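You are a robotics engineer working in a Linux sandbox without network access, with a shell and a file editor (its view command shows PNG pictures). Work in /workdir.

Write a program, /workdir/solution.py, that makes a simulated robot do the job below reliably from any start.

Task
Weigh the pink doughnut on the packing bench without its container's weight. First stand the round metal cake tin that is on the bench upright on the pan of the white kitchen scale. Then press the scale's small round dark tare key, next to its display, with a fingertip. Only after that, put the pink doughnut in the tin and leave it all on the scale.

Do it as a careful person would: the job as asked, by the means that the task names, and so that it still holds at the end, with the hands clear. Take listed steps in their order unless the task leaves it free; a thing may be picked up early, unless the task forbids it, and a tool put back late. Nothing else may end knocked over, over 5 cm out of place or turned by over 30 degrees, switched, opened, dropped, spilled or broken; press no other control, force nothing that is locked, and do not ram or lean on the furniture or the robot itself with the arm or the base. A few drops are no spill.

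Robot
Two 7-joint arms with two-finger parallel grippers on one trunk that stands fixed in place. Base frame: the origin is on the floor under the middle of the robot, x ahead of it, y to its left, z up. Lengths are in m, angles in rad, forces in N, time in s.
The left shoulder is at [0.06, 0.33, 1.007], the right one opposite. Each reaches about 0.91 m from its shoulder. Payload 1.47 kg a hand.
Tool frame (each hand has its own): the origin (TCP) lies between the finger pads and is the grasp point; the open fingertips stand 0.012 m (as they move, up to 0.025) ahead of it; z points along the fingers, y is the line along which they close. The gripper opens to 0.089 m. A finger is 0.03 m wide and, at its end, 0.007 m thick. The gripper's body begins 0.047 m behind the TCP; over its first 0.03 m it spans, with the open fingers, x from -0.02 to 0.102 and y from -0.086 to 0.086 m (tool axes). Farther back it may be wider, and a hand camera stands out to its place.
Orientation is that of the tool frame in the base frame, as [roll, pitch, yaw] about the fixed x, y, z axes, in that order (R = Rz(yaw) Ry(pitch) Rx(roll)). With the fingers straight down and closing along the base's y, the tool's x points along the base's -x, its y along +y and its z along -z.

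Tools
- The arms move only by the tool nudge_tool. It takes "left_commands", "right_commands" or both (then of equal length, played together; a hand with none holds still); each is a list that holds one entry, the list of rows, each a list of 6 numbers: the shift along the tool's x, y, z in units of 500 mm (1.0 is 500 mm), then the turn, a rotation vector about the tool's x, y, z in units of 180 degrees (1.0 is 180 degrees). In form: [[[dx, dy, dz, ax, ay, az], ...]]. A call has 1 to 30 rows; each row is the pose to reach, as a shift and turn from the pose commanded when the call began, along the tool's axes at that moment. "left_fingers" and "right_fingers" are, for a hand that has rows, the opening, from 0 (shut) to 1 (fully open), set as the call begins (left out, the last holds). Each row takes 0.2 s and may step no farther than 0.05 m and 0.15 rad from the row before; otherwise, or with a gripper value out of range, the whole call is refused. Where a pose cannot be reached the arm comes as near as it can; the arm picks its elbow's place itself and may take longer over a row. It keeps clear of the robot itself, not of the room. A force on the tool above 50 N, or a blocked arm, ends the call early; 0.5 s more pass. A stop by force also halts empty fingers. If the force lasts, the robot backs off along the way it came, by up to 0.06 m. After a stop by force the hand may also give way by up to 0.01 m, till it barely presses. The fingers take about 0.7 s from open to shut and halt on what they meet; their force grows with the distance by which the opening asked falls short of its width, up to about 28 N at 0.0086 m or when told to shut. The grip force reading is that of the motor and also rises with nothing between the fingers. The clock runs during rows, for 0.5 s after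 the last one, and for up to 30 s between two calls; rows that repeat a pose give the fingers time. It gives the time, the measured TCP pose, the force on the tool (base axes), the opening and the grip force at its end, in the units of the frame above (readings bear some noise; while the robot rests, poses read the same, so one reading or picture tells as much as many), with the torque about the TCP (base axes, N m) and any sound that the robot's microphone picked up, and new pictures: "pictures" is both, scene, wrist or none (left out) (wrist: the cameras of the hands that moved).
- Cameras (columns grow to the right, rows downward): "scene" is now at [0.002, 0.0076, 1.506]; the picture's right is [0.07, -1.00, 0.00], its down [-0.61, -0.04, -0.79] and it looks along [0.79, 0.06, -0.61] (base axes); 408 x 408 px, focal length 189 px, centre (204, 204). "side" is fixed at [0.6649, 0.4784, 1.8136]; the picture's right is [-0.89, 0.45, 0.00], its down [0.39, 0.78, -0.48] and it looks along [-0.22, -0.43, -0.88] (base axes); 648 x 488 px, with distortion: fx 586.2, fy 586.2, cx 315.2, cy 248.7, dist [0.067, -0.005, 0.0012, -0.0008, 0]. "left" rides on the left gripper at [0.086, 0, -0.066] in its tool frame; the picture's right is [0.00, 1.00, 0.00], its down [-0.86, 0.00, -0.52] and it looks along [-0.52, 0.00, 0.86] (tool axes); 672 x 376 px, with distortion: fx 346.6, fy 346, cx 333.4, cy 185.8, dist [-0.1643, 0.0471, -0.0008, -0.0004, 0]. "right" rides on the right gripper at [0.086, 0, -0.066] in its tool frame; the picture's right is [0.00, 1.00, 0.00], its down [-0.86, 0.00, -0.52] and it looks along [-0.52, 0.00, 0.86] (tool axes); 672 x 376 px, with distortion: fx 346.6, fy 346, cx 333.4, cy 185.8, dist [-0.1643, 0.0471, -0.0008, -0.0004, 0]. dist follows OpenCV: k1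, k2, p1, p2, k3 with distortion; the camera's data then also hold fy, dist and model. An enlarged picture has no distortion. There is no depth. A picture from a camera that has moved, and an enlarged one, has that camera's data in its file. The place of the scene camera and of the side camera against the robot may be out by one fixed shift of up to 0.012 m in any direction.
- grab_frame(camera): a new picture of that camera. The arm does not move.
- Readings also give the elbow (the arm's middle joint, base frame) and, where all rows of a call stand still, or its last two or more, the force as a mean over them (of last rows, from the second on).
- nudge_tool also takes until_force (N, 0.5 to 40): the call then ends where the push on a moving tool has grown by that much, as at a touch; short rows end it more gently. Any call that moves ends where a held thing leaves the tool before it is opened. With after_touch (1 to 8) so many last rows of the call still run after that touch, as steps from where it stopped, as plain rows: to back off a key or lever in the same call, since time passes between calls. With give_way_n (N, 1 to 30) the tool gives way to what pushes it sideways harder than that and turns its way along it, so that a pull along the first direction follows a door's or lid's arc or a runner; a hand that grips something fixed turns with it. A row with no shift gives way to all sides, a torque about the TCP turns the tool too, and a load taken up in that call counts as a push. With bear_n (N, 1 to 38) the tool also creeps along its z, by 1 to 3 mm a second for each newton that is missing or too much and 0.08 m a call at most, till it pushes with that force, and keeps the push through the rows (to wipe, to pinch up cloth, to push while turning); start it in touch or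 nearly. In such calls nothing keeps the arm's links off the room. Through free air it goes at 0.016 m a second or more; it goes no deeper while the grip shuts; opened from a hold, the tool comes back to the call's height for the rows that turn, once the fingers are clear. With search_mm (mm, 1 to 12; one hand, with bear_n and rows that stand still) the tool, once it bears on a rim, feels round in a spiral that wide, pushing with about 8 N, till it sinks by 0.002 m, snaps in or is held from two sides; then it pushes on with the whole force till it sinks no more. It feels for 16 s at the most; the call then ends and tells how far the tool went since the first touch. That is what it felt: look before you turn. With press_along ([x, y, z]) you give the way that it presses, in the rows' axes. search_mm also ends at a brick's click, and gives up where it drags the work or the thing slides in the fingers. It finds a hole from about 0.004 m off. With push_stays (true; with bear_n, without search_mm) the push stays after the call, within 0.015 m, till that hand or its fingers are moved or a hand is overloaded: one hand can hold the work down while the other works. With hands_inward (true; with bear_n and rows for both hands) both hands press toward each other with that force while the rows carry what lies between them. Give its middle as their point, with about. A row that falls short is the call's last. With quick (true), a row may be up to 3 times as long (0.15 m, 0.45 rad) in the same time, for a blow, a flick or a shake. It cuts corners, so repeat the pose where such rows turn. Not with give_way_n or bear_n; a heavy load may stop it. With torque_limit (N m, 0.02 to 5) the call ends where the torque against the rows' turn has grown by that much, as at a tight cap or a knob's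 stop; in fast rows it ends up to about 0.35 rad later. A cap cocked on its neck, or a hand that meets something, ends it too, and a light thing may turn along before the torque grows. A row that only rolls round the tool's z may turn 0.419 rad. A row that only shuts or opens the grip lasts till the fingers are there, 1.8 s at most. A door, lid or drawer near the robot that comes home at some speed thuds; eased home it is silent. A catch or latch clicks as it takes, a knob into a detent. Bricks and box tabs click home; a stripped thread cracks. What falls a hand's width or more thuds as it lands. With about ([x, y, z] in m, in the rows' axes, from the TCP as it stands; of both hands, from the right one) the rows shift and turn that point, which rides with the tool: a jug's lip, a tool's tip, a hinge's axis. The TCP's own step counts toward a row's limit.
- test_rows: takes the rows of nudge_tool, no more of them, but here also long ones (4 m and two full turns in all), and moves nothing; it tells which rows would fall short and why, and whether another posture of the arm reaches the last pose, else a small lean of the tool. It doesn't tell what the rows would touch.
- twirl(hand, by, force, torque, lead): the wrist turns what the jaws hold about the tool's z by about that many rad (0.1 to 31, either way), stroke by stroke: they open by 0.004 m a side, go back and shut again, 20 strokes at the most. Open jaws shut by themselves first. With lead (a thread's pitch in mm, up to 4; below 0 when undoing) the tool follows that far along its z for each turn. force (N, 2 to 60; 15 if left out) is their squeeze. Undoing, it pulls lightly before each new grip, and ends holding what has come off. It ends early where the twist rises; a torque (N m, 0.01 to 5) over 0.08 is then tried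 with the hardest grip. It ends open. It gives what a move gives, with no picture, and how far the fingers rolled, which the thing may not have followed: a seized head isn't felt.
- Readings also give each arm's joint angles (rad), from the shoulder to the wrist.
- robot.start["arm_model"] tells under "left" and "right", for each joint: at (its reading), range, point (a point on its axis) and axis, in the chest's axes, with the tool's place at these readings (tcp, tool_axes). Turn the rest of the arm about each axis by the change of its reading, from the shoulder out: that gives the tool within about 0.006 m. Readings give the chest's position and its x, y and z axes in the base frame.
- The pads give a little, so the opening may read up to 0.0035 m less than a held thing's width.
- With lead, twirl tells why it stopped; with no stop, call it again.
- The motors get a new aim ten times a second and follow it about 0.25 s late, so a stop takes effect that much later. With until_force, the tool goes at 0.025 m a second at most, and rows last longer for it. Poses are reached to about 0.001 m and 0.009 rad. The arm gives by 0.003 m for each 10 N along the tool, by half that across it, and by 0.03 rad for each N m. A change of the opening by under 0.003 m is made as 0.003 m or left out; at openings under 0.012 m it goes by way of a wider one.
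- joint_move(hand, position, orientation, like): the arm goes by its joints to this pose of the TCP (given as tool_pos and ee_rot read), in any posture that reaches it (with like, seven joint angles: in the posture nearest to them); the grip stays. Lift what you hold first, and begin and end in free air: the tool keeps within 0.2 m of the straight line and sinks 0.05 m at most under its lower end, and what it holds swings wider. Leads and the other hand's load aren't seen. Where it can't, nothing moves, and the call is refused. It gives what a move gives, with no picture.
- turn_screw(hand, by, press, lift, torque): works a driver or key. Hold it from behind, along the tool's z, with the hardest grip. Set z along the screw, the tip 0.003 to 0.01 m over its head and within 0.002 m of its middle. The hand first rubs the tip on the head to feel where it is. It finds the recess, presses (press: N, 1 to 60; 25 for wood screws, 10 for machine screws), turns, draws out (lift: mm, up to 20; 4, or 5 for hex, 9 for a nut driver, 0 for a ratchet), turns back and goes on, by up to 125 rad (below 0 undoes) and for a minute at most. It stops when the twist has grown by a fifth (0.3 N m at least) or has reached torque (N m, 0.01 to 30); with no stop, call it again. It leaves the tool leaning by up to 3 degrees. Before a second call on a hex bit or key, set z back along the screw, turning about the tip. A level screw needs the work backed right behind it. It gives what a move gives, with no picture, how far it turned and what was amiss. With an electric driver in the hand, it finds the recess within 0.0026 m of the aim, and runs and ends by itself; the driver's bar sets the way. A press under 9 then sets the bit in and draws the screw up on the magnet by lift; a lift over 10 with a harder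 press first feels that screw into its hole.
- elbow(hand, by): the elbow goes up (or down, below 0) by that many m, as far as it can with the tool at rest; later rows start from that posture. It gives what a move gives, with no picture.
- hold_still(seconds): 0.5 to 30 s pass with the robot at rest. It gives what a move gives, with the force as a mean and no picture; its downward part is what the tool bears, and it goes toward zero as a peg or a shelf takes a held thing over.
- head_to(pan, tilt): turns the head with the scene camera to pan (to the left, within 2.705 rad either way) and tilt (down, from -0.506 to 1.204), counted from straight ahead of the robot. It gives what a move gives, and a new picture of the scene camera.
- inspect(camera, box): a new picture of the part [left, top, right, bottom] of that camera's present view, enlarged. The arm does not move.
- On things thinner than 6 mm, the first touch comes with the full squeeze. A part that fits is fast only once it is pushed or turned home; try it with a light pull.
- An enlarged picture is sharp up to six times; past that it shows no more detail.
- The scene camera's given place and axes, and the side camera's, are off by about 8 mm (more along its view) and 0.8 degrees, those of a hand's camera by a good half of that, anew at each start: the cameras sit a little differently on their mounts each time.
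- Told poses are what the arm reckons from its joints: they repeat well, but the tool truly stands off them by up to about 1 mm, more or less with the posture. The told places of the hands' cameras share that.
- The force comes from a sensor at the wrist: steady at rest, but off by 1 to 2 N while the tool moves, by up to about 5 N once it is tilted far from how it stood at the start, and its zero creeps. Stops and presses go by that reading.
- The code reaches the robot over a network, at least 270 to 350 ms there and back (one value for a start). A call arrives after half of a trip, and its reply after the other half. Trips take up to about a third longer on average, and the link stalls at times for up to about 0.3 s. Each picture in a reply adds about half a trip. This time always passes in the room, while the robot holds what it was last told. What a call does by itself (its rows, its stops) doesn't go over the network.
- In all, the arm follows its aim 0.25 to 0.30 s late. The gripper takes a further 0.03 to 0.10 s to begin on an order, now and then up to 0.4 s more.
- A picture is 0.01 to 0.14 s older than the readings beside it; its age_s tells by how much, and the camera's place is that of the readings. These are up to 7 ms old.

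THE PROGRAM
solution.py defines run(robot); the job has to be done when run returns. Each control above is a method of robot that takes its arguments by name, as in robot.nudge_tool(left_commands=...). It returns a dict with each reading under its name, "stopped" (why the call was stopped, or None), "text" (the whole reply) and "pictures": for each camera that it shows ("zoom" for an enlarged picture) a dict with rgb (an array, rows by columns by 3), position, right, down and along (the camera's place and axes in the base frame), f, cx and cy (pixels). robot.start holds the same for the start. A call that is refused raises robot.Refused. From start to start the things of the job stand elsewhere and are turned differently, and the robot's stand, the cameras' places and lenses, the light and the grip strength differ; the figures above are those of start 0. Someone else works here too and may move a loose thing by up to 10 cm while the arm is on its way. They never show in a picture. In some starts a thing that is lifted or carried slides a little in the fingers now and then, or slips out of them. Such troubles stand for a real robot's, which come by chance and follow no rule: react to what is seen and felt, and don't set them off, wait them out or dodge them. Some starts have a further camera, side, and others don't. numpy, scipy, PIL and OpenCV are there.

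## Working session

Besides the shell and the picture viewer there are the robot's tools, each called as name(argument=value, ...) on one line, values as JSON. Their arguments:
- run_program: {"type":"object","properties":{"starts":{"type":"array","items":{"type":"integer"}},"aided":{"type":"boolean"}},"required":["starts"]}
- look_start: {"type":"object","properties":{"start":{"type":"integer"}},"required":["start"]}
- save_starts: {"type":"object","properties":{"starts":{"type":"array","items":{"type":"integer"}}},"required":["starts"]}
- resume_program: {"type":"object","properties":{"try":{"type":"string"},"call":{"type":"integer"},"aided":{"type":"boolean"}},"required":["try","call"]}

Start 0 reads:
time_s: 0.0
left_tool_pos: [0.3704, 0.1272, 1.2284]
left_ee_rot: [3.141, 0.0, 3.141]
left_contact_force: [0.0, 0.0, 0.0]
left_torque: [0.0, 0.0, 0.0]
left_gripper_width: 0.0888
left_finger_force: 0.0
left_joint angles: [1.126, -0.244, -0.424, 1.501, -0.105, 1.864, -2.459]
left_elbow: [0.069, 0.3611, 1.3029]
right_tool_pos: [0.3082, -0.6445, 1.1528]
right_ee_rot: [-3.141, 0.0, 3.141]
right_contact_force: [0.0, 0.0, 0.0]
right_torque: [0.0, 0.0, 0.0]
right_gripper_width: 0.0888
right_finger_force: 0.0
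right_joint angles: [-0.674, -0.227, -0.19, 1.74, -0.044, 1.623, 2.279]
right_elbow: [0.041, -0.328, 1.3041]
chest position: [0.0, -0.0, 1.0071]
chest axes: [[1.0, 0.0, 0.0], [0.0, 1.0, 0.0], [0.0, 0.0, 1.0]]
head pan, tilt: [0.073, 0.658]
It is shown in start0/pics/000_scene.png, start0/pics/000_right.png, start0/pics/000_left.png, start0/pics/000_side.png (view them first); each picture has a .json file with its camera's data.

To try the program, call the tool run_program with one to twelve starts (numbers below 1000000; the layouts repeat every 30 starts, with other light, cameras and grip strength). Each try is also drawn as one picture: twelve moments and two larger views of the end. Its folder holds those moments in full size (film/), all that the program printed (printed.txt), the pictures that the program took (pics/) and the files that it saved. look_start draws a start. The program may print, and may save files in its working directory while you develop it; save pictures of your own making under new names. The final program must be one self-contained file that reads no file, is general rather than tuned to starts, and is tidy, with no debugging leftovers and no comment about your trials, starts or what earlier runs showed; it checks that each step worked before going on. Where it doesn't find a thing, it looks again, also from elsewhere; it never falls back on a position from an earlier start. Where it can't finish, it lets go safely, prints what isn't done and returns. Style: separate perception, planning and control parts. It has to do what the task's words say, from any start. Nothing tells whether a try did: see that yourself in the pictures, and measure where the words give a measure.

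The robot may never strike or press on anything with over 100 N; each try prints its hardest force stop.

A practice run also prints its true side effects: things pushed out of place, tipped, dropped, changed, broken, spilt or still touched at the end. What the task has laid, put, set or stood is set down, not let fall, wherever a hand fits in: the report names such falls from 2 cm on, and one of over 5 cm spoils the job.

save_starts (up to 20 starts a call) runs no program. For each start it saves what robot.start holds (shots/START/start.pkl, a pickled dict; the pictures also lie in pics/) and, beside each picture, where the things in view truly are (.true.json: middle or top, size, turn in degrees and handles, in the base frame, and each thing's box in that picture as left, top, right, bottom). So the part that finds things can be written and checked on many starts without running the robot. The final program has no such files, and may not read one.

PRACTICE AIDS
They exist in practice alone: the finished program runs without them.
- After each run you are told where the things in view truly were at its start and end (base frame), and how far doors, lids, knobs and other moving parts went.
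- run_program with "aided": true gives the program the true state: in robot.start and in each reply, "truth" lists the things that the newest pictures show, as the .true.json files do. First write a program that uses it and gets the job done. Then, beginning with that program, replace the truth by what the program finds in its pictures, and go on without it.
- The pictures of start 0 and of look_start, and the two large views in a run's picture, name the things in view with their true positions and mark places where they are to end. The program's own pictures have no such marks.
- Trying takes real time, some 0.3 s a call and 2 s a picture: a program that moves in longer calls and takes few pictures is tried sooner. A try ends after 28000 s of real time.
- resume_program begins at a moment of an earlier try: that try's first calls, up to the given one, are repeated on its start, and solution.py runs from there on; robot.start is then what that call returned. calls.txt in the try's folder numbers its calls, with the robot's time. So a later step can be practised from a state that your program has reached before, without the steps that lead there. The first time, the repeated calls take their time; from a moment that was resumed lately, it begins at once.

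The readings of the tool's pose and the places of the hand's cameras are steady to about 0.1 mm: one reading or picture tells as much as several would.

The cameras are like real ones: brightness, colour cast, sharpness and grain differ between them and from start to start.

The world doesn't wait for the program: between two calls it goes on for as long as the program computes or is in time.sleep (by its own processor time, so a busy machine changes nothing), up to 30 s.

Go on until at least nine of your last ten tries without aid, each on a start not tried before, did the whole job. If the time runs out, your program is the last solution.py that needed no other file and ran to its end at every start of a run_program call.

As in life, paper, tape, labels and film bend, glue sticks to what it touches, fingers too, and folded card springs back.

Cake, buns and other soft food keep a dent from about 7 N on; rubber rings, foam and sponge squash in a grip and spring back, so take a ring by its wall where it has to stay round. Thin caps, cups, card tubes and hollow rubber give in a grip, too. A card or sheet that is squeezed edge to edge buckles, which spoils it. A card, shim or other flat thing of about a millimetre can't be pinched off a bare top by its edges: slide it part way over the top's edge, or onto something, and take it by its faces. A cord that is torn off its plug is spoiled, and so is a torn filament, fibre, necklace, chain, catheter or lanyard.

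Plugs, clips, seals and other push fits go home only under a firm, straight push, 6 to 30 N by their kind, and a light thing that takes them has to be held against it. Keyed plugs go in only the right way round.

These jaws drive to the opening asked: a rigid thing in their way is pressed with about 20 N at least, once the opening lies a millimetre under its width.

```bash
cd /workdir; ls -laR . | head -50; cat start0/pics/*.json; nproc; python3 --version; python3 -c "import cv2, scipy, numpy; print(cv2.__version__, scipy.__version__, numpy.__version__)"
```

```text
.:
total 16
drwxr-xr-x  4 agent agent 4096 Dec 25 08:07 .
drwxr-xr-x 22 root  root  4096 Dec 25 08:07 ..
drwxr-xr-x  2 agent agent 4096 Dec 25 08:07 pics
drwxr-xr-x  3 agent agent 4096 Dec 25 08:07 start0

./pics:
total 8
drwxr-xr-x 2 agent agent 4096 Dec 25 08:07 .
drwxr-xr-x 4 agent agent 4096 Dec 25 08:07 ..

./start0:
total 12
drwxr-xr-x 3 agent agent 4096 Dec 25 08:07 .
drwxr-xr-x 4 agent agent 4096 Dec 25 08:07 ..
drwxr-xr-x 2 agent agent 4096 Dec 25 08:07 pics

./start0/pics:
total 1452
drwxr-xr-x 2 agent agent   4096 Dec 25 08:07 .
drwxr-xr-x 3 agent agent   4096 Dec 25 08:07 ..
-rw-r--r-- 1 agent agent    275 Jan  1  1970 000_left.json
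-rw-r--r-- 1 agent agent 386174 Jan  1  1970 000_left.png
-rw-r--r-- 1 agent agent    277 Jan  1  1970 000_right.json
-rw-r--r-- 1 agent agent 369347 Jan  1  1970 000_right.png
-rw-r--r-- 1 agent agent    195 Jan  1  1970 000_scene.json
-rw-r--r-- 1 agent agent 235863 Jan  1  1970 000_scene.png
-rw-r--r-- 1 agent agent    275 Jan  1  1970 000_side.json
-rw-r--r-- 1 agent agent 462350 Jan  1  1970 000_side.png
{"position": [0.2831, 0.1268, 1.2943], "right": [-0.0012, 1.0, 0.0006], "down": [0.8559, 0.0007, 0.5173], "along": [0.5173, 0.0011, -0.8559], "f": 346.6, "cx": 333.4, "cy": 185.8, "fy": 346.0, "dist": [-0.1643, 0.0471, -0.0008, -0.0004, 0], "model": "radial", "age_s": 0.027}{"position": [0.2209, -0.6449, 1.2199], "right": [-0.0006, 1.0, -0.0002], "down": [0.8556, 0.0006, 0.5178], "along": [0.5178, 0.0002, -0.8556], "f": 346.6, "cx": 333.4, "cy": 185.8, "fy": 346.0, "dist": [-0.1643, 0.0471, -0.0008, -0.0004, 0], "model": "radial", "age_s": 0.021}{"position": [0.002, 0.0076, 1.506], "right": [0.0729, -0.9973, 0.0], "down": [-0.6104, -0.0446, -0.7909], "along": [0.7887, 0.0577, -0.612], "f": 188.9, "cx": 204.0, "cy": 204.0, "age_s": 0.021}{"position": [0.6649, 0.4784, 1.8136], "right": [-0.8937, 0.4487, 0.0], "down": [0.3929, 0.7824, -0.4833], "along": [-0.2169, -0.4319, -0.8755], "f": 586.2, "cx": 315.2, "cy": 248.7, "fy": 586.2, "dist": [0.067, -0.005, 0.0012, -0.0008, 0], "model": "radial", "age_s": 0.047}2
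Python 3.13.15
4.12.0 1.16.1 2.3.5
```

View /workdir/start0/pics/000_scene.png

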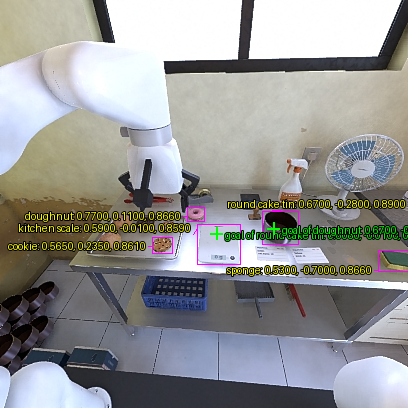

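View /workdir/start0/pics/000_right.png

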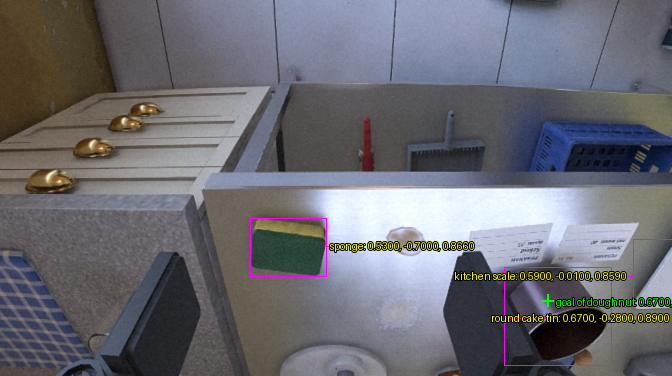

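View /workdir/start0/pics/000_left.png

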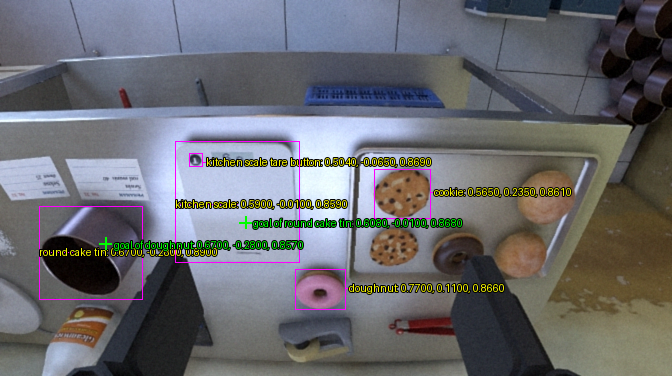

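View /workdir/start0/pics/000_side.png

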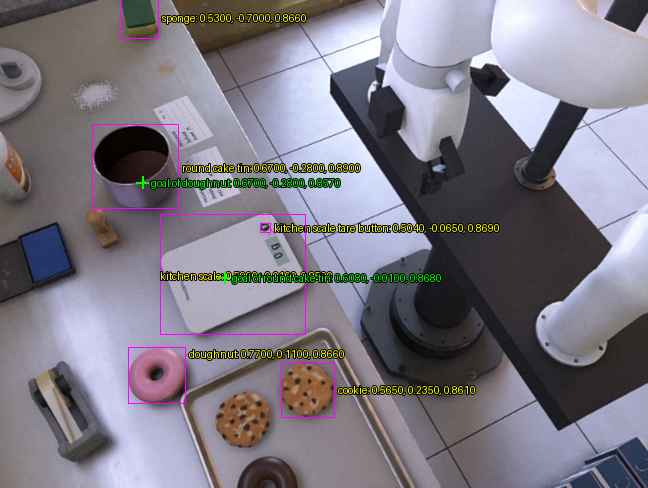

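save_starts(starts=[0,1,2,3,4,5,6,7,8,9,10,11,12,13,14,15,16,17,18,19])

```text
shots/0: start.pkl, pics/000_scene.true.json, pics/000_right.true.json, pics/000_left.true.json, pics/000_side.true.json
shots/1: start.pkl, pics/000_scene.true.json, pics/000_right.true.json, pics/000_left.true.json, pics/000_side.true.json
shots/2: start.pkl, pics/000_scene.true.json, pics/000_right.true.json, pics/000_left.true.json, pics/000_side.true.json
shots/3: start.pkl, pics/000_scene.true.json, pics/000_right.true.json, pics/000_left.true.json, pics/000_side.true.json
shots/4: start.pkl, pics/000_scene.true.json, pics/000_right.true.json, pics/000_left.true.json, pics/000_side.true.json
shots/5: start.pkl, pics/000_scene.true.json, pics/000_right.true.json, pics/000_left.true.json, pics/000_side.true.json
shots/6: start.pkl, pics/000_scene.true.json, pics/000_right.true.json, pics/000_left.true.json, pics/000_side.true.json
shots/7: start.pkl, pics/000_scene.true.json, pics/000_right.true.json, pics/000_left.true.json, pics/000_side.true.json
shots/8: start.pkl, pics/000_scene.true.json, pics/000_right.true.json, pics/000_left.true.json, pics/000_side.true.json
shots/9: start.pkl, pics/000_scene.true.json, pics/000_right.true.json, pics/000_left.true.json, pics/000_side.true.json
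shots/10: start.pkl, pics/000_scene.true.json, pics/000_right.true.json, pics/000_left.true.json, pics/000_side.true.json
shots/11: start.pkl, pics/000_scene.true.json, pics/000_right.true.json, pics/000_left.true.json, pics/000_side.true.json
shots/12: start.pkl, pics/000_scene.true.json, pics/000_right.true.json, pics/000_left.true.json, pics/000_side.true.json
shots/13: start.pkl, pics/000_scene.true.json, pics/000_right.true.json, pics/000_left.true.json, pics/000_side.true.json
shots/14: start.pkl, pics/000_scene.true.json, pics/000_right.true.json, pics/000_left.true.json, pics/000_side.true.json
shots/15: start.pkl, pics/000_scene.true.json, pics/000_right.true.json, pics/000_left.true.json, pics/000_side.true.json
shots/16: start.pkl, pics/000_scene.true.json, pics/000_right.true.json, pics/000_left.true.json, pics/000_side.true.json
shots/17: start.pkl, pics/000_scene.true.json, pics/000_right.true.json, pics/000_left.true.json, pics/000_side.true.json
shots/18: start.pkl, pics/000_scene.true.json, pics/000_right.true.json, pics/000_left.true.json, pics/000_side.true.json
shots/19: start.pkl, pics/000_scene.true.json, pics/000_right.true.json, pics/000_left.true.json, pics/000_side.true.json
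```

```bash
cd /workdir; ls shots/1 shots/1/pics; cat shots/0/pics/000_left.true.json; echo; cat shots/0/pics/000_scene.true.json; echo; python3 -c "
import pickle
d=pickle.load(open('shots/1/start.pkl','rb'))
for k,v in d.items():
    if k=='pictures':
        for c,p in v.items(): print(c,{a:(b.shape if hasattr(b,'shape') else b) for a,b in p.items()})
    else: print(k,':',v)
"
```

```text
shots/1:
pics
start.pkl

shots/1/pics:
000_left.json
000_left.png
000_left.true.json
000_right.json
000_right.png
000_right.true.json
000_scene.json
000_scene.png
000_scene.true.json
000_side.json
000_side.png
000_side.true.json
{"time_s": 0.0, "things": [{"name": "round cake tin", "centre": [0.67, -0.28, 0.89], "size": [0.138, 0.138, 0.08], "yaw": 0.0, "tilt": 0, "foot_top_z": [0.85, 0.93], "box": [39, 206, 142, 299]}, {"name": "kitchen scale pan", "top": [0.608, -0.01, 0.868], "size": [0.146, 0.14], "yaw": -90.0}, {"name": "kitchen scale tare button", "centre": [0.504, -0.065, 0.869], "handles": [[0.504, -0.065, 0.871]], "moves": "slides", "axis": [0.0, 0.0, -1.0], "now": -0.0, "shut_open": [0.0, 0.002], "box": [189, 153, 202, 166]}, {"name": "doughnut", "centre": [0.77, 0.11, 0.866], "corners": [[0.766, 0.154, 0.866], [0.726, 0.114, 0.866], [0.766, 0.066, 0.866], [0.814, 0.114, 0.866]], "top_z": 0.883, "box": [295, 269, 345, 309]}, {"name": "sponge", "centre": [0.53, -0.7, 0.866], "corners": [[0.508, -0.651, 0.853], [0.493, -0.739, 0.853], [0.552, -0.749, 0.867], [0.567, -0.661, 0.879]], "top_z": 0.882}, {"name": "cookie", "centre": [0.565, 0.235, 0.861], "size": [0.085, 0.085, 0.013], "yaw": 0.0, "tilt": 0, "foot_top_z": [0.854, 0.867], "box": [374, 169, 430, 218]}, {"name": "kitchen scale", "centre": [0.59, -0.01, 0.859], "size": [0.17, 0.22, 0.018], "yaw": -90.0, "tilt": 0,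 "foot_top_z": [0.85, 0.868], "box": [175, 141, 299, 262]}]}
{"time_s": 0.0, "things": [{"name": "round cake tin", "centre": [0.67, -0.28, 0.89], "size": [0.138, 0.138, 0.08], "yaw": 0.0, "tilt": 0, "foot_top_z": [0.85, 0.93], "box": [262, 211, 298, 244]}, {"name": "kitchen scale pan", "top": [0.608, -0.01, 0.868], "size": [0.146, 0.14], "yaw": -90.0}, {"name": "kitchen scale tare button", "centre": [0.504, -0.065, 0.869], "handles": [[0.504, -0.065, 0.871]], "moves": "slides", "axis": [0.0, 0.0, -1.0], "now": -0.0, "shut_open": [0.0, 0.002]}, {"name": "doughnut", "centre": [0.77, 0.11, 0.866], "corners": [[0.766, 0.154, 0.866], [0.726, 0.114, 0.866], [0.766, 0.066, 0.866], [0.814, 0.114, 0.866]], "top_z": 0.883, "box": [187, 207, 204, 221]}, {"name": "sponge", "centre": [0.53, -0.7, 0.866], "corners": [[0.508, -0.651, 0.853], [0.493, -0.739, 0.853], [0.552, -0.749, 0.867], [0.567, -0.661, 0.879]], "top_z": 0.882, "box": [378, 250, 408, 271]}, {"name": "cookie", "centre": [0.565, 0.235, 0.861], "size": [0.085, 0.085, 0.013], "yaw": 0.0, "tilt": 0, "foot_top_z": [0.854, 0.867], "box": [152, 237, 172, 253]}, {"name": "kitchen scale", "centre": [0.59, -0.01, 0.859], "size": [0.17, 0.22, 0.018], "yaw": -90.0, "tilt": 0, "foot_top_z": [0.85, 0.868], "box": [197, 224, 240, 264]}]}
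stopped : None
text : time_s: 0.0
left_tool_pos: [0.3124, 0.071, 1.245]
left_ee_rot: [-3.142, 0.0, 3.142]
left_contact_force: [0.0, 0.0, 0.0]
left_torque: [0.0, 0.0, 0.0]
left_gripper_width: 0.0887
left_finger_force: 0.0
left_joint angles: [0.689, -0.216, 0.086, 1.445, 0.019, 1.911, -2.363]
left_elbow: [0.0481, 0.3341, 1.3041]
right_tool_pos: [0.2828, -0.6629, 1.199]
right_ee_rot: [3.142, 0.0, -3.141]
right_contact_force: [0.0, 0.0, 0.0]
right_torque: [0.0, 0.0, 0.0]
right_gripper_width: 0.0887
right_finger_force: 0.2
right_joint angles: [-0.667, -0.175, -0.265, 1.546, -0.045, 1.765, 2.204]
right_elbow: [0.051, -0.34, 1.3041]
chest position: [-0.0, 0.0001, 1.0069]
chest axes: [[1.0, 0.0, 0.0], [0.0, 1.0, 0.0], [0.0, 0.0, 1.0]]
head pan, tilt: [0.003, 0.984]
time_s : 0.0
left_tool_pos : [0.3124, 0.071, 1.245]
left_ee_rot : [-3.142, 0.0, 3.142]
left_contact_force : [0.0, 0.0, 0.0]
left_torque : [0.0, 0.0, 0.0]
left_gripper_width : 0.0887
left_finger_force : 0.0
left_joint angles : [0.689, -0.216, 0.086, 1.445, 0.019, 1.911, -2.363]
left_elbow : [0.0481, 0.3341, 1.3041]
right_tool_pos : [0.2828, -0.6629, 1.199]
right_ee_rot : [3.142, 0.0, -3.141]
right_contact_force : [0.0, 0.0, 0.0]
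right_torque : [0.0, 0.0, 0.0]
right_gripper_width : 0.0887
right_finger_force : 0.2
right_joint angles : [-0.667, -0.175, -0.265, 1.546, -0.045, 1.765, 2.204]
right_elbow : [0.051, -0.34, 1.3041]
chest position : [-0.0, 0.0001, 1.0069]
chest axes : [[1.0, 0.0, 0.0], [0.0, 1.0, 0.0], [0.0, 0.0, 1.0]]
head pan, tilt : [0.003, 0.984]
scene {'position': (3,), 'right': (3,), 'down': (3,), 'along': (3,), 'f': 154.9, 'cx': 204.0, 'cy': 204.0, 'age_s': 0.031, 'rgb': (408, 408, 3)}
right {'position': (3,), 'right': (3,), 'down': (3,), 'along': (3,), 'f': 346.6, 'cx': 333.4, 'cy': 185.8, 'fy': 346.0, 'dist': (5,), 'model': 'radial', 'age_s': 0.037, 'rgb': (376, 672, 3)}
left {'position': (3,), 'right': (3,), 'down': (3,), 'along': (3,), 'f': 346.6, 'cx': 333.4, 'cy': 185.8, 'fy': 346.0, 'dist': (5,), 'model': 'radial', 'age_s': 0.048, 'rgb': (376, 672, 3)}
side {'position': (3,), 'right': (3,), 'down': (3,), 'along': (3,), 'f': 495.8, 'cx': 315.2, 'cy': 248.7, 'fy': 495.8, 'dist': (5,), 'model': 'radial', 'age_s': 0.028, 'rgb': (488, 648, 3)}
arm_model : {'left': {'at': [0.68975, -0.21642, 0.085, 1.44566, 0.01902, 1.91114, -2.36318], 'range': [[-3.05433, 3.05433], [-2.02458, 2.05949], [-3.05433, 3.05433], [-0.05236, 3.15905], [-3.05433, 3.05433], [-1.65806, 3.10669], [-3.05433, 3.05433]], 'point': [[0.06, 0.33, 0.0], [0.06, 0.33, 0.0], [0.0115, 0.37, 0.2862], [0.0481, 0.3341, 0.2974], [0.2583, 0.1244, 0.4849], [0.2583, 0.1244, 0.4849], [0.3124, 0.071, 0.3879]], 'axis': [[0.0, 0.0, -1.0], [0.6363, 0.7715, 0.0], [0.1656, -0.1366, -0.9767], [0.6979, 0.7159, 0.0182], [-0.6706, 0.6623, -0.3341], [0.7026, 0.7116, 0.0004], [-0.0005, 0.0, 1.0]], 'slides': [False, False, False, False, False, False, False], 'tcp': [0.3125, 0.071, 0.2381], 'tool_axes': [[-1.0, 0.0006, -0.0005], [0.0006, 1.0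, 0.0], [0.0005, 0.0, -1.0]]}, 'right': {'at': [-0.66759, -0.17401, -0.26564, 1.54601, -0.04608, 1.76366, 2.20348], 'range': [[-3.05433, 3.05433], [-2.02458, 2.05949], [-3.05433, 3.05433], [-0.05236, 3.15905], [-3.05433, 3.05433], [-1.65806, 3.10669], [-3.05433, 3.05433]], 'point': [[0.06, -0.33, 0.0], [0.06, -0.33, 0.0], [0.0202, -0.2986, 0.2886], [0.0508, -0.3403, 0.2973], [0.2379, -0.6016, 0.4389], [0.2379, -0.6016, 0.4389], [0.2829, -0.6629, 0.3418]], 'axis': [[0.0, 0.0, 1.0], [0.6191, 0.7853, 0.0], [-0.1359, 0.1071, 0.9849], [0.8004, 0.5977, 0.0454], [0.5803, -0.7916, 0.1913], [0.8065, 0.5912, 0.0002], [-0.0001, 0.0004, -1.0]], 'slides': [False, False, False, False, False, False, False], 'tcp': [0.2828, -0.6628, 0.192], 'tool_axes': [[-1.0, 0.0001, 0.0001], [0.0001, 1.0, 0.0004], [-0.0001, 0.0004, -1.0]]}}
```

```bash
cd /workdir; mkdir -p dev; cat > dev/summ.py <<'E'
import pickle, json, glob, numpy as np, cv2, sys
ids=sorted(int(p.split('/')[-1]) for p in glob.glob('shots/*'))
for s in ids:
    d=pickle.load(open(f'shots/{s}/start.pkl','rb'))
    T={}
    for f in glob.glob(f'shots/{s}/pics/*.true.json'):
        for t in json.load(open(f))['things']: T[t['name']]=t
    print(s, list(d['pictures']), 'L',d['left_tool_pos'],'R',d['right_tool_pos'],'head',d['head pan, tilt'],'f',d['pictures']['scene']['f'], 'chest',d['chest position'])
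    for n,t in T.items():
        print('    ',n,{k:v for k,v in t.items() if k in('centre','top','size','yaw','tilt','foot_top_z','top_z')})
E
python3 dev/summ.py
```

```text
0 ['scene', 'right', 'left', 'side'] L [0.3704, 0.1272, 1.2284] R [0.3082, -0.6445, 1.1528] head [0.073, 0.658] f 188.9 chest [0.0, -0.0, 1.0071]
     round cake tin {'centre': [0.67, -0.28, 0.89], 'size': [0.138, 0.138, 0.08], 'yaw': 0.0, 'tilt': 0, 'foot_top_z': [0.85, 0.93]}
     kitchen scale pan {'top': [0.608, -0.01, 0.868], 'size': [0.146, 0.14], 'yaw': -90.0}
     kitchen scale tare button {'centre': [0.504, -0.065, 0.869]}
     doughnut {'centre': [0.77, 0.11, 0.866], 'top_z': 0.883}
     sponge {'centre': [0.53, -0.7, 0.866], 'top_z': 0.882}
     cookie {'centre': [0.565, 0.235, 0.861], 'size': [0.085, 0.085, 0.013], 'yaw': 0.0, 'tilt': 0, 'foot_top_z': [0.854, 0.867]}
     kitchen scale {'centre': [0.59, -0.01, 0.859], 'size': [0.17, 0.22, 0.018], 'yaw': -90.0, 'tilt': 0, 'foot_top_z': [0.85, 0.868]}
1 ['scene', 'right', 'left', 'side'] L [0.3124, 0.071, 1.245] R [0.2828, -0.6629, 1.199] head [0.003, 0.984] f 154.9 chest [-0.0, 0.0001, 1.0069]
     round cake tin {'centre': [0.67, -0.33, 0.89], 'size': [0.138, 0.138, 0.08], 'yaw': 0.0, 'tilt': 0, 'foot_top_z': [0.85, 0.93]}
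     kitchen scale pan {'top': [0.608, -0.06, 0.868], 'size': [0.146, 0.14], 'yaw': -90.0}
     kitchen scale tare button {'centre': [0.504, -0.115, 0.869]}
     doughnut {'centre': [0.77, 0.06, 0.866], 'top_z': 0.883}
     sponge {'centre': [0.53, -0.75, 0.866], 'top_z': 0.882}
2 ['scene', 'right', 'left', 'side'] L [0.3916, 0.0056, 1.1748] R [0.3287, -0.3256, 1.1416] head [-0.115, 0.578] f 171.2 chest [0.0, -0.0001, 1.007]
     round cake tin {'centre': [0.67, -0.38, 0.89], 'size': [0.138, 0.138, 0.08], 'yaw': 0.0, 'tilt': 0, 'foot_top_z': [0.85, 0.93]}
     kitchen scale pan {'top': [0.608, -0.11, 0.868], 'size': [0.146, 0.14], 'yaw': -90.0}
     kitchen scale tare button {'centre': [0.504, -0.165, 0.869]}
     doughnut {'centre': [0.77, 0.01, 0.866], 'top_z': 0.883}
     order card {'centre': [0.55, -0.48, 0.85], 'size': [0.127, 0.076, 0.001], 'yaw': -85.0, 'tilt': 0, 'foot_top_z': [0.85, 0.851]}
     cookie {'centre': [0.675, 0.135, 0.861], 'size': [0.085, 0.085, 0.014], 'yaw': 70.0, 'tilt': 0, 'foot_top_z': [0.854, 0.868]}
     kitchen scale {'centre': [0.59, -0.11, 0.859], 'size': [0.17, 0.22, 0.018], 'yaw': -90.0, 'tilt': 0, 'foot_top_z': [0.85, 0.868]}
3 ['scene', 'right', 'left', 'side'] L [0.3684, 0.1324, 1.1527] R [0.3084, -0.6439, 1.1548] head [-0.014, 0.843] f 194.2 chest [0.0001, 0.0001, 1.0071]
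     round cake tin {'centre': [0.67, -0.28, 0.89], 'size': [0.138, 0.138, 0.08], 'yaw': 0.0, 'tilt': 0, 'foot_top_z': [0.85, 0.93]}
     kitchen scale pan {'top': [0.608, -0.01, 0.868], 'size': [0.146, 0.14], 'yaw': -90.0}
     kitchen scale tare button {'centre': [0.504, -0.065, 0.869]}
     doughnut {'centre': [0.77, 0.11, 0.866], 'top_z': 0.883}
     cookie {'centre': [0.675, 0.235, 0.861], 'size': [0.085, 0.085, 0.014], 'yaw': 70.0, 'tilt': 0, 'foot_top_z': [0.854, 0.868]}
     sponge {'centre': [0.53, -0.7, 0.866], 'top_z': 0.882}
     kitchen scale {'centre': [0.59, -0.01, 0.859], 'size': [0.17, 0.22, 0.018], 'yaw': -90.0, 'tilt': 0, 'foot_top_z': [0.85, 0.868]}
     baking tray {'centre': [0.62, 0.35, 0.859], 'size': [0.39, 0.27, 0.018], 'yaw': 90.0, 'tilt': 0, 'foot_top_z': [0.85, 0.868]}
4 ['scene', 'right', 'left', 'side'] L [0.3692, 0.1289, 1.2307] R [0.3512, -0.1731, 1.2282] head [0.113, 0.756] f 209.3 chest [0.0001, 0.0002, 1.007]
     round cake tin {'centre': [0.72, -0.23, 0.89], 'size': [0.138, 0.138, 0.08], 'yaw': 0.0, 'tilt': 0, 'foot_top_z': [0.85, 0.93]}
     kitchen scale pan {'top': [0.658, 0.04, 0.868], 'size': [0.146, 0.14], 'yaw': -90.0}
     kitchen scale tare button {'centre': [0.554, -0.015, 0.869]}
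     doughnut {'centre': [0.82, 0.16, 0.866], 'top_z': 0.883}
5 ['scene', 'right', 'left', 'side'] L [0.3204, 0.0079, 1.239] R [0.4173, -0.2857, 1.1708] head [-0.113, 0.559] f 207.7 chest [0.0001, 0.0002, 1.007]
     round cake tin {'centre': [0.72, -0.38, 0.89], 'size': [0.138, 0.138, 0.08], 'yaw': 0.0, 'tilt': 0, 'foot_top_z': [0.85, 0.93]}
     kitchen scale pan {'top': [0.658, -0.11, 0.868], 'size': [0.146, 0.14], 'yaw': -90.0}
     kitchen scale tare button {'centre': [0.554, -0.165, 0.869]}
     doughnut {'centre': [0.82, 0.01, 0.866], 'top_z': 0.883}
     order card {'centre': [0.6, -0.48, 0.85], 'size': [0.127, 0.076, 0.001], 'yaw': -85.0, 'tilt': 0, 'foot_top_z': [0.85, 0.851]}
     kitchen scale {'centre': [0.64, -0.11, 0.859], 'size': [0.17, 0.22, 0.018], 'yaw': -90.0, 'tilt': 0, 'foot_top_z': [0.85, 0.868]}
6 ['scene', 'right', 'left', 'side'] L [0.3834, 0.0811, 1.1812] R [0.3149, -0.639, 1.1763] head [-0.007, 0.798] f 179.3 chest [0.0, -0.0002, 1.007]
     round cake tin {'centre': [0.77, -0.28, 0.89], 'size': [0.138, 0.138, 0.08], 'yaw': 0.0, 'tilt': 0, 'foot_top_z': [0.85, 0.93]}
     kitchen scale pan {'top': [0.708, -0.01, 0.868], 'size': [0.146, 0.14], 'yaw': -90.0}
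     kitchen scale tare button {'centre': [0.604, -0.065, 0.869]}
     doughnut {'centre': [0.87, 0.11, 0.866], 'top_z': 0.883}
     sponge {'centre': [0.63, -0.7, 0.866], 'top_z': 0.882}
7 ['scene', 'right', 'left', 'side'] L [0.3864, 0.0628, 1.2164] R [0.3187, -0.2279, 1.1468] head [-0.105, 0.661] f 160.9 chest [0.0001, 0.0001, 1.0069]
     round cake tin {'centre': [0.67, -0.28, 0.89], 'size': [0.138, 0.138, 0.08], 'yaw': 0.0, 'tilt': 0, 'foot_top_z': [0.85, 0.93]}
     kitchen scale pan {'top': [0.608, -0.01, 0.868], 'size': [0.146, 0.14], 'yaw': -90.0}
     kitchen scale tare button {'centre': [0.504, -0.065, 0.869]}
     doughnut {'centre': [0.77, 0.11, 0.866], 'top_z': 0.883}
     order card {'centre': [0.55, -0.38, 0.85], 'size': [0.127, 0.076, 0.001], 'yaw': -85.0, 'tilt': 0, 'foot_top_z': [0.85, 0.851]}
     kitchen scale {'centre': [0.59, -0.01, 0.859], 'size': [0.17, 0.22, 0.018], 'yaw': -90.0, 'tilt': 0, 'foot_top_z': [0.85, 0.868]}
     cookie {'centre': [0.565, 0.235, 0.861], 'size': [0.085, 0.085, 0.013], 'yaw': 0.0, 'tilt': 0, 'foot_top_z': [0.854, 0.867]}
8 ['scene', 'right', 'left', 'side'] L [0.3195, 0.0245, 1.1455] R [0.3612, -0.3499, 1.1799] head [-0.127, 0.803] f 158.5 chest [-0.0001, 0.0002, 1.0069]
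     round cake tin {'centre': [0.72, -0.38, 0.89], 'size': [0.138, 0.138, 0.08], 'yaw': 0.0, 'tilt': 0, 'foot_top_z': [0.85, 0.93]}
     kitchen scale pan {'top': [0.658, -0.11, 0.868], 'size': [0.146, 0.14], 'yaw': -90.0}
     kitchen scale tare button {'centre': [0.554, -0.165, 0.869]}
     doughnut {'centre': [0.82, 0.01, 0.866], 'top_z': 0.883}
     order card {'centre': [0.6, -0.48, 0.85], 'size': [0.127, 0.076, 0.001], 'yaw': -85.0, 'tilt': 0, 'foot_top_z': [0.85, 0.851]}
     cookie {'centre': [0.615, 0.135, 0.861], 'size': [0.085, 0.085, 0.013], 'yaw': 0.0, 'tilt': 0, 'foot_top_z': [0.854, 0.867]}
     kitchen scale {'centre': [0.64, -0.11, 0.859], 'size': [0.17, 0.22, 0.018], 'yaw': -90.0, 'tilt': 0, 'foot_top_z': [0.85, 0.868]}
9 ['scene', 'right', 'left', 'side'] L [0.3777, 0.1038, 1.1577] R [0.319, -0.2272, 1.2043] head [0.08, 0.89] f 152.7 chest [-0.0001, 0.0, 1.0071]
     round cake tin {'centre': [0.67, -0.28, 0.89], 'size': [0.138, 0.138, 0.08], 'yaw': 0.0, 'tilt': 0, 'foot_top_z': [0.85, 0.93]}
     kitchen scale pan {'top': [0.608, -0.01, 0.868], 'size': [0.146, 0.14], 'yaw': -90.0}
     kitchen scale tare button {'centre': [0.504, -0.065, 0.869]}
     doughnut {'centre': [0.77, 0.11, 0.866], 'top_z': 0.883}
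     cookie {'centre': [0.675, 0.235, 0.861], 'size': [0.085, 0.085, 0.014], 'yaw': 70.0, 'tilt': 0, 'foot_top_z': [0.854, 0.868]}
     kitchen scale {'centre': [0.59, -0.01, 0.859], 'size': [0.17, 0.22, 0.018], 'yaw': -90.0, 'tilt': 0, 'foot_top_z': [0.85, 0.868]}
     order card {'centre': [0.55, -0.38, 0.85], 'size': [0.127, 0.076, 0.001], 'yaw': -85.0, 'tilt': 0, 'foot_top_z': [0.85, 0.851]}
10 ['scene', 'right', 'left', 'side'] L [0.3174, 0.0437, 1.1763] R [0.311, -0.238, 1.2022] head [0.054, 0.613] f 153.4 chest [-0.0001, 0.0001, 1.0069]
     round cake tin {'centre': [0.67, -0.33, 0.89], 'size': [0.138, 0.138, 0.08], 'yaw': 0.0, 'tilt': 0, 'foot_top_z': [0.85, 0.93]}
     kitchen scale pan {'top': [0.608, -0.06, 0.868], 'size': [0.146, 0.14], 'yaw': -90.0}
     kitchen scale tare button {'centre': [0.504, -0.115, 0.869]}
     doughnut {'centre': [0.77, 0.06, 0.866], 'top_z': 0.883}
     cookie {'centre': [0.565, 0.185, 0.861], 'size': [0.085, 0.085, 0.013], 'yaw': 0.0, 'tilt': 0, 'foot_top_z': [0.854, 0.867]}
     order card {'centre': [0.55, -0.28, 0.85], 'size': [0.127, 0.076, 0.001], 'yaw': -90.0, 'tilt': 0, 'foot_top_z': [0.85, 0.851]}
     kitchen scale {'centre': [0.59, -0.06, 0.859], 'size': [0.17, 0.22, 0.018], 'yaw': -90.0, 'tilt': 0, 'foot_top_z': [0.85, 0.868]}
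11 ['scene', 'right', 'left', 'side'] L [0.3661, 0.1393, 1.2039] R [0.3639, -0.1464, 1.2352] head [0.086, 0.857] f 194.7 chest [-0.0001, 0.0003, 1.0071]
     round cake tin {'centre': [0.67, -0.23, 0.89], 'size': [0.138, 0.138, 0.08], 'yaw': 0.0, 'tilt': 0, 'foot_top_z': [0.85, 0.93]}
     kitchen scale pan {'top': [0.608, 0.04, 0.868], 'size': [0.146, 0.14], 'yaw': -90.0}
     kitchen scale tare button {'centre': [0.504, -0.015, 0.869]}
     doughnut {'centre': [0.77, 0.16, 0.866], 'top_z': 0.883}
     kitchen scale {'centre': [0.59, 0.04, 0.859], 'size': [0.17, 0.22, 0.018], 'yaw': -90.0, 'tilt': 0, 'foot_top_z': [0.85, 0.868]}
     cookie {'centre': [0.565, 0.285, 0.861], 'size': [0.085, 0.085, 0.013], 'yaw': 0.0, 'tilt': 0, 'foot_top_z': [0.854, 0.867]}
     order card {'centre': [0.55, -0.18, 0.85], 'size': [0.127, 0.076, 0.001], 'yaw': -90.0, 'tilt': 0, 'foot_top_z': [0.85, 0.851]}
12 ['scene', 'right', 'left', 'side'] L [0.318, -0.0388, 1.2012] R [0.0683, -0.7307, 1.168] head [-0.744, 0.714] f 186.7 chest [-0.0001, 0.0, 1.0069]
     round cake tin {'centre': [0.276, -0.742, 0.89], 'size': [0.138, 0.138, 0.08], 'yaw': -45.0, 'tilt': 0, 'foot_top_z': [0.85, 0.93]}
     kitchen scale pan {'top': [0.423, -0.508, 0.868], 'size': [0.146, 0.14], 'yaw': -135.0}
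     kitchen scale tare button {'centre': [0.311, -0.473, 0.869]}
     doughnut {'centre': [0.622, -0.537, 0.866], 'top_z': 0.883}
     order card {'centre': [0.227, -0.622, 0.85], 'size': [0.127, 0.076, 0.001], 'yaw': -135.0, 'tilt': 0, 'foot_top_z': [0.85, 0.851]}
     desk fan vanes {'centre': [0.155, -1.112, 1.115]}
     sponge {'centre': [-0.12, -0.94, 0.866], 'top_z': 0.882}
     spray bottle {'centre': [0.361, -0.969, 0.985], 'size': [0.111, 0.058, 0.27], 'yaw': -135.0, 'tilt': 0, 'foot_top_z': [0.85, 1.12]}
     rubber stamp {'centre': [0.41, -0.749, 0.889], 'size': [0.062, 0.032, 0.078], 'yaw': -130.0, 'tilt': 0, 'foot_top_z': [0.85, 0.928]}
13 ['scene', 'right', 'left', 'side'] L [0.3886, 0.0501, 1.1987] R [0.3369, -0.3178, 1.1662] head [-0.164, 0.574] f 173.6 chest [0.0001, 0.0002, 1.0071]
     round cake tin {'centre': [0.77, -0.38, 0.89], 'size': [0.138, 0.138, 0.08], 'yaw': 0.0, 'tilt': 0, 'foot_top_z': [0.85, 0.93]}
     kitchen scale pan {'top': [0.708, -0.11, 0.868], 'size': [0.146, 0.14], 'yaw': -90.0}
     kitchen scale tare button {'centre': [0.604, -0.165, 0.869]}
     doughnut {'centre': [0.87, 0.01, 0.866], 'top_z': 0.883}
     order card {'centre': [0.65, -0.33, 0.85], 'size': [0.127, 0.076, 0.001], 'yaw': -90.0, 'tilt': 0, 'foot_top_z': [0.85, 0.851]}
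     cookie {'centre': [0.665, 0.135, 0.861], 'size': [0.085, 0.085, 0.013], 'yaw': 0.0, 'tilt': 0, 'foot_top_z': [0.854, 0.867]}
14 ['scene', 'right', 'left', 'side'] L [0.3864, 0.0646, 1.1451] R [0.4079, -0.3018, 1.1736] head [-0.03, 0.642] f 191.9 chest [-0.0, 0.0001, 1.007]
     round cake tin {'centre': [0.67, -0.28, 0.89], 'size': [0.138, 0.138, 0.08], 'yaw': 0.0, 'tilt': 0, 'foot_top_z': [0.85, 0.93]}
     kitchen scale pan {'top': [0.608, -0.01, 0.868], 'size': [0.146, 0.14], 'yaw': -90.0}
     kitchen scale tare button {'centre': [0.504, -0.065, 0.869]}
     doughnut {'centre': [0.77, 0.11, 0.866], 'top_z': 0.883}
     kitchen scale {'centre': [0.59, -0.01, 0.859], 'size': [0.17, 0.22, 0.018], 'yaw': -90.0, 'tilt': 0, 'foot_top_z': [0.85, 0.868]}
     order card {'centre': [0.55, -0.38, 0.85], 'size': [0.127, 0.076, 0.001], 'yaw': -85.0, 'tilt': 0, 'foot_top_z': [0.85, 0.851]}
     cookie {'centre': [0.675, 0.235, 0.861], 'size': [0.085, 0.085, 0.014], 'yaw': 70.0, 'tilt': 0, 'foot_top_z': [0.854, 0.868]}
15 ['scene', 'right', 'left', 'side'] L [0.382, 0.0862, 1.1786] R [0.3103, -0.2404, 1.1998] head [-0.077, 0.932] f 166.1 chest [0.0, 0.0001, 1.0071]
     round cake tin {'centre': [0.67, -0.33, 0.89], 'size': [0.138, 0.138, 0.08], 'yaw': 0.0, 'tilt': 0, 'foot_top_z': [0.85, 0.93]}
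     kitchen scale pan {'top': [0.608, -0.06, 0.868], 'size': [0.146, 0.14], 'yaw': -90.0}
     kitchen scale tare button {'centre': [0.504, -0.115, 0.869]}
     doughnut {'centre': [0.77, 0.06, 0.866], 'top_z': 0.883}
     cookie {'centre': [0.675, 0.185, 0.861], 'size': [0.085, 0.085, 0.014], 'yaw': 70.0, 'tilt': 0, 'foot_top_z': [0.854, 0.868]}
     kitchen scale {'centre': [0.59, -0.06, 0.859], 'size': [0.17, 0.22, 0.018], 'yaw': -90.0, 'tilt': 0, 'foot_top_z': [0.85, 0.868]}
     order card {'centre': [0.55, -0.28, 0.85], 'size': [0.127, 0.076, 0.001], 'yaw': -90.0, 'tilt': 0, 'foot_top_z': [0.85, 0.851]}
16 ['scene', 'right', 'left', 'side'] L [0.3718, 0.1234, 1.2486] R [0.3327, -0.6233, 1.1521] head [0.024, 0.691] f 207.2 chest [0.0001, -0.0001, 1.0068]
     round cake tin {'centre': [0.67, -0.23, 0.89], 'size': [0.138, 0.138, 0.08], 'yaw': 0.0, 'tilt': 0, 'foot_top_z': [0.85, 0.93]}
     kitchen scale pan {'top': [0.608, 0.04, 0.868], 'size': [0.146, 0.14], 'yaw': -90.0}
     kitchen scale tare button {'centre': [0.504, -0.015, 0.869]}
     doughnut {'centre': [0.77, 0.16, 0.866], 'top_z': 0.883}
     sponge {'centre': [0.53, -0.65, 0.866], 'top_z': 0.882}
17 ['scene', 'right', 'left', 'side'] L [0.3841, 0.0762, 1.1417] R [0.2931, -0.6557, 1.1763] head [-0.101, 0.833] f 166.2 chest [-0.0001, -0.0002, 1.007]
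     round cake tin {'centre': [0.77, -0.33, 0.89], 'size': [0.138, 0.138, 0.08], 'yaw': 0.0, 'tilt': 0, 'foot_top_z': [0.85, 0.93]}
     kitchen scale pan {'top': [0.708, -0.06, 0.868], 'size': [0.146, 0.14], 'yaw': -90.0}
     kitchen scale tare button {'centre': [0.604, -0.115, 0.869]}
     doughnut {'centre': [0.87, 0.06, 0.866], 'top_z': 0.883}
     cookie {'centre': [0.665, 0.185, 0.861], 'size': [0.085, 0.085, 0.013], 'yaw': 0.0, 'tilt': 0, 'foot_top_z': [0.854, 0.867]}
     kitchen scale {'centre': [0.69, -0.06, 0.859], 'size': [0.17, 0.22, 0.018], 'yaw': -90.0, 'tilt': 0, 'foot_top_z': [0.85, 0.868]}
18 ['scene', 'right', 'left', 'side'] L [0.3103, 0.0805, 1.2439] R [0.3114, -0.6419, 1.1551] head [0.023, 0.815] f 165.4 chest [-0.0, -0.0002, 1.0072]
     round cake tin {'centre': [0.72, -0.28, 0.89], 'size': [0.138, 0.138, 0.08], 'yaw': 0.0, 'tilt': 0, 'foot_top_z': [0.85, 0.93]}
     kitchen scale pan {'top': [0.658, -0.01, 0.868], 'size': [0.146, 0.14], 'yaw': -90.0}
     kitchen scale tare button {'centre': [0.554, -0.065, 0.869]}
     doughnut {'centre': [0.82, 0.11, 0.866], 'top_z': 0.883}
     sponge {'centre': [0.58, -0.7, 0.866], 'top_z': 0.882}
19 ['scene', 'right', 'left', 'side'] L [0.3151, 0.0558, 1.2444] R [0.257, -0.6788, 1.1948] head [-0.01, 0.956] f 158.2 chest [-0.0002, -0.0001, 1.007]
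     round cake tin {'centre': [0.67, -0.38, 0.89], 'size': [0.138, 0.138, 0.08], 'yaw': 0.0, 'tilt': 0, 'foot_top_z': [0.85, 0.93]}
     kitchen scale pan {'top': [0.608, -0.11, 0.868], 'size': [0.146, 0.14], 'yaw': -90.0}
     kitchen scale tare button {'centre': [0.504, -0.165, 0.869]}
     doughnut {'centre': [0.77, 0.01, 0.866], 'top_z': 0.883}
     sponge {'centre': [0.53, -0.8, 0.866], 'top_z': 0.882}
```

```bash
cd /workdir; cat > dev/mont.py <<'E'
import pickle, glob, numpy as np, cv2, sys
cam=sys.argv[1]; ids=[int(a) for a in sys.argv[4:]]; cols=int(sys.argv[3])
ims=[]
for s in ids:
    d=pickle.load(open(f'shots/{s}/start.pkl','rb'))
    if cam not in d['pictures']: continue
    im=d['pictures'][cam]['rgb'][:,:,::-1].copy()
    cv2.putText(im,str(s),(5,20),0,0.7,(0,255,255),2)
    ims.append(im)
while len(ims)%cols: ims.append(np.zeros_like(ims[0]))
cv2.imwrite(sys.argv[2],np.vstack([np.hstack(ims[i:i+cols]) for i in range(0,len(ims),cols)]))
E
python3 dev/mont.py scene dev/m_scene.png 5 $(seq 0 19); python3 dev/mont.py side dev/m_side.png 3 $(seq 0 11); python3 dev/mont.py left dev/m_left.png 3 $(seq 0 11)
```

```text
(no output)
```

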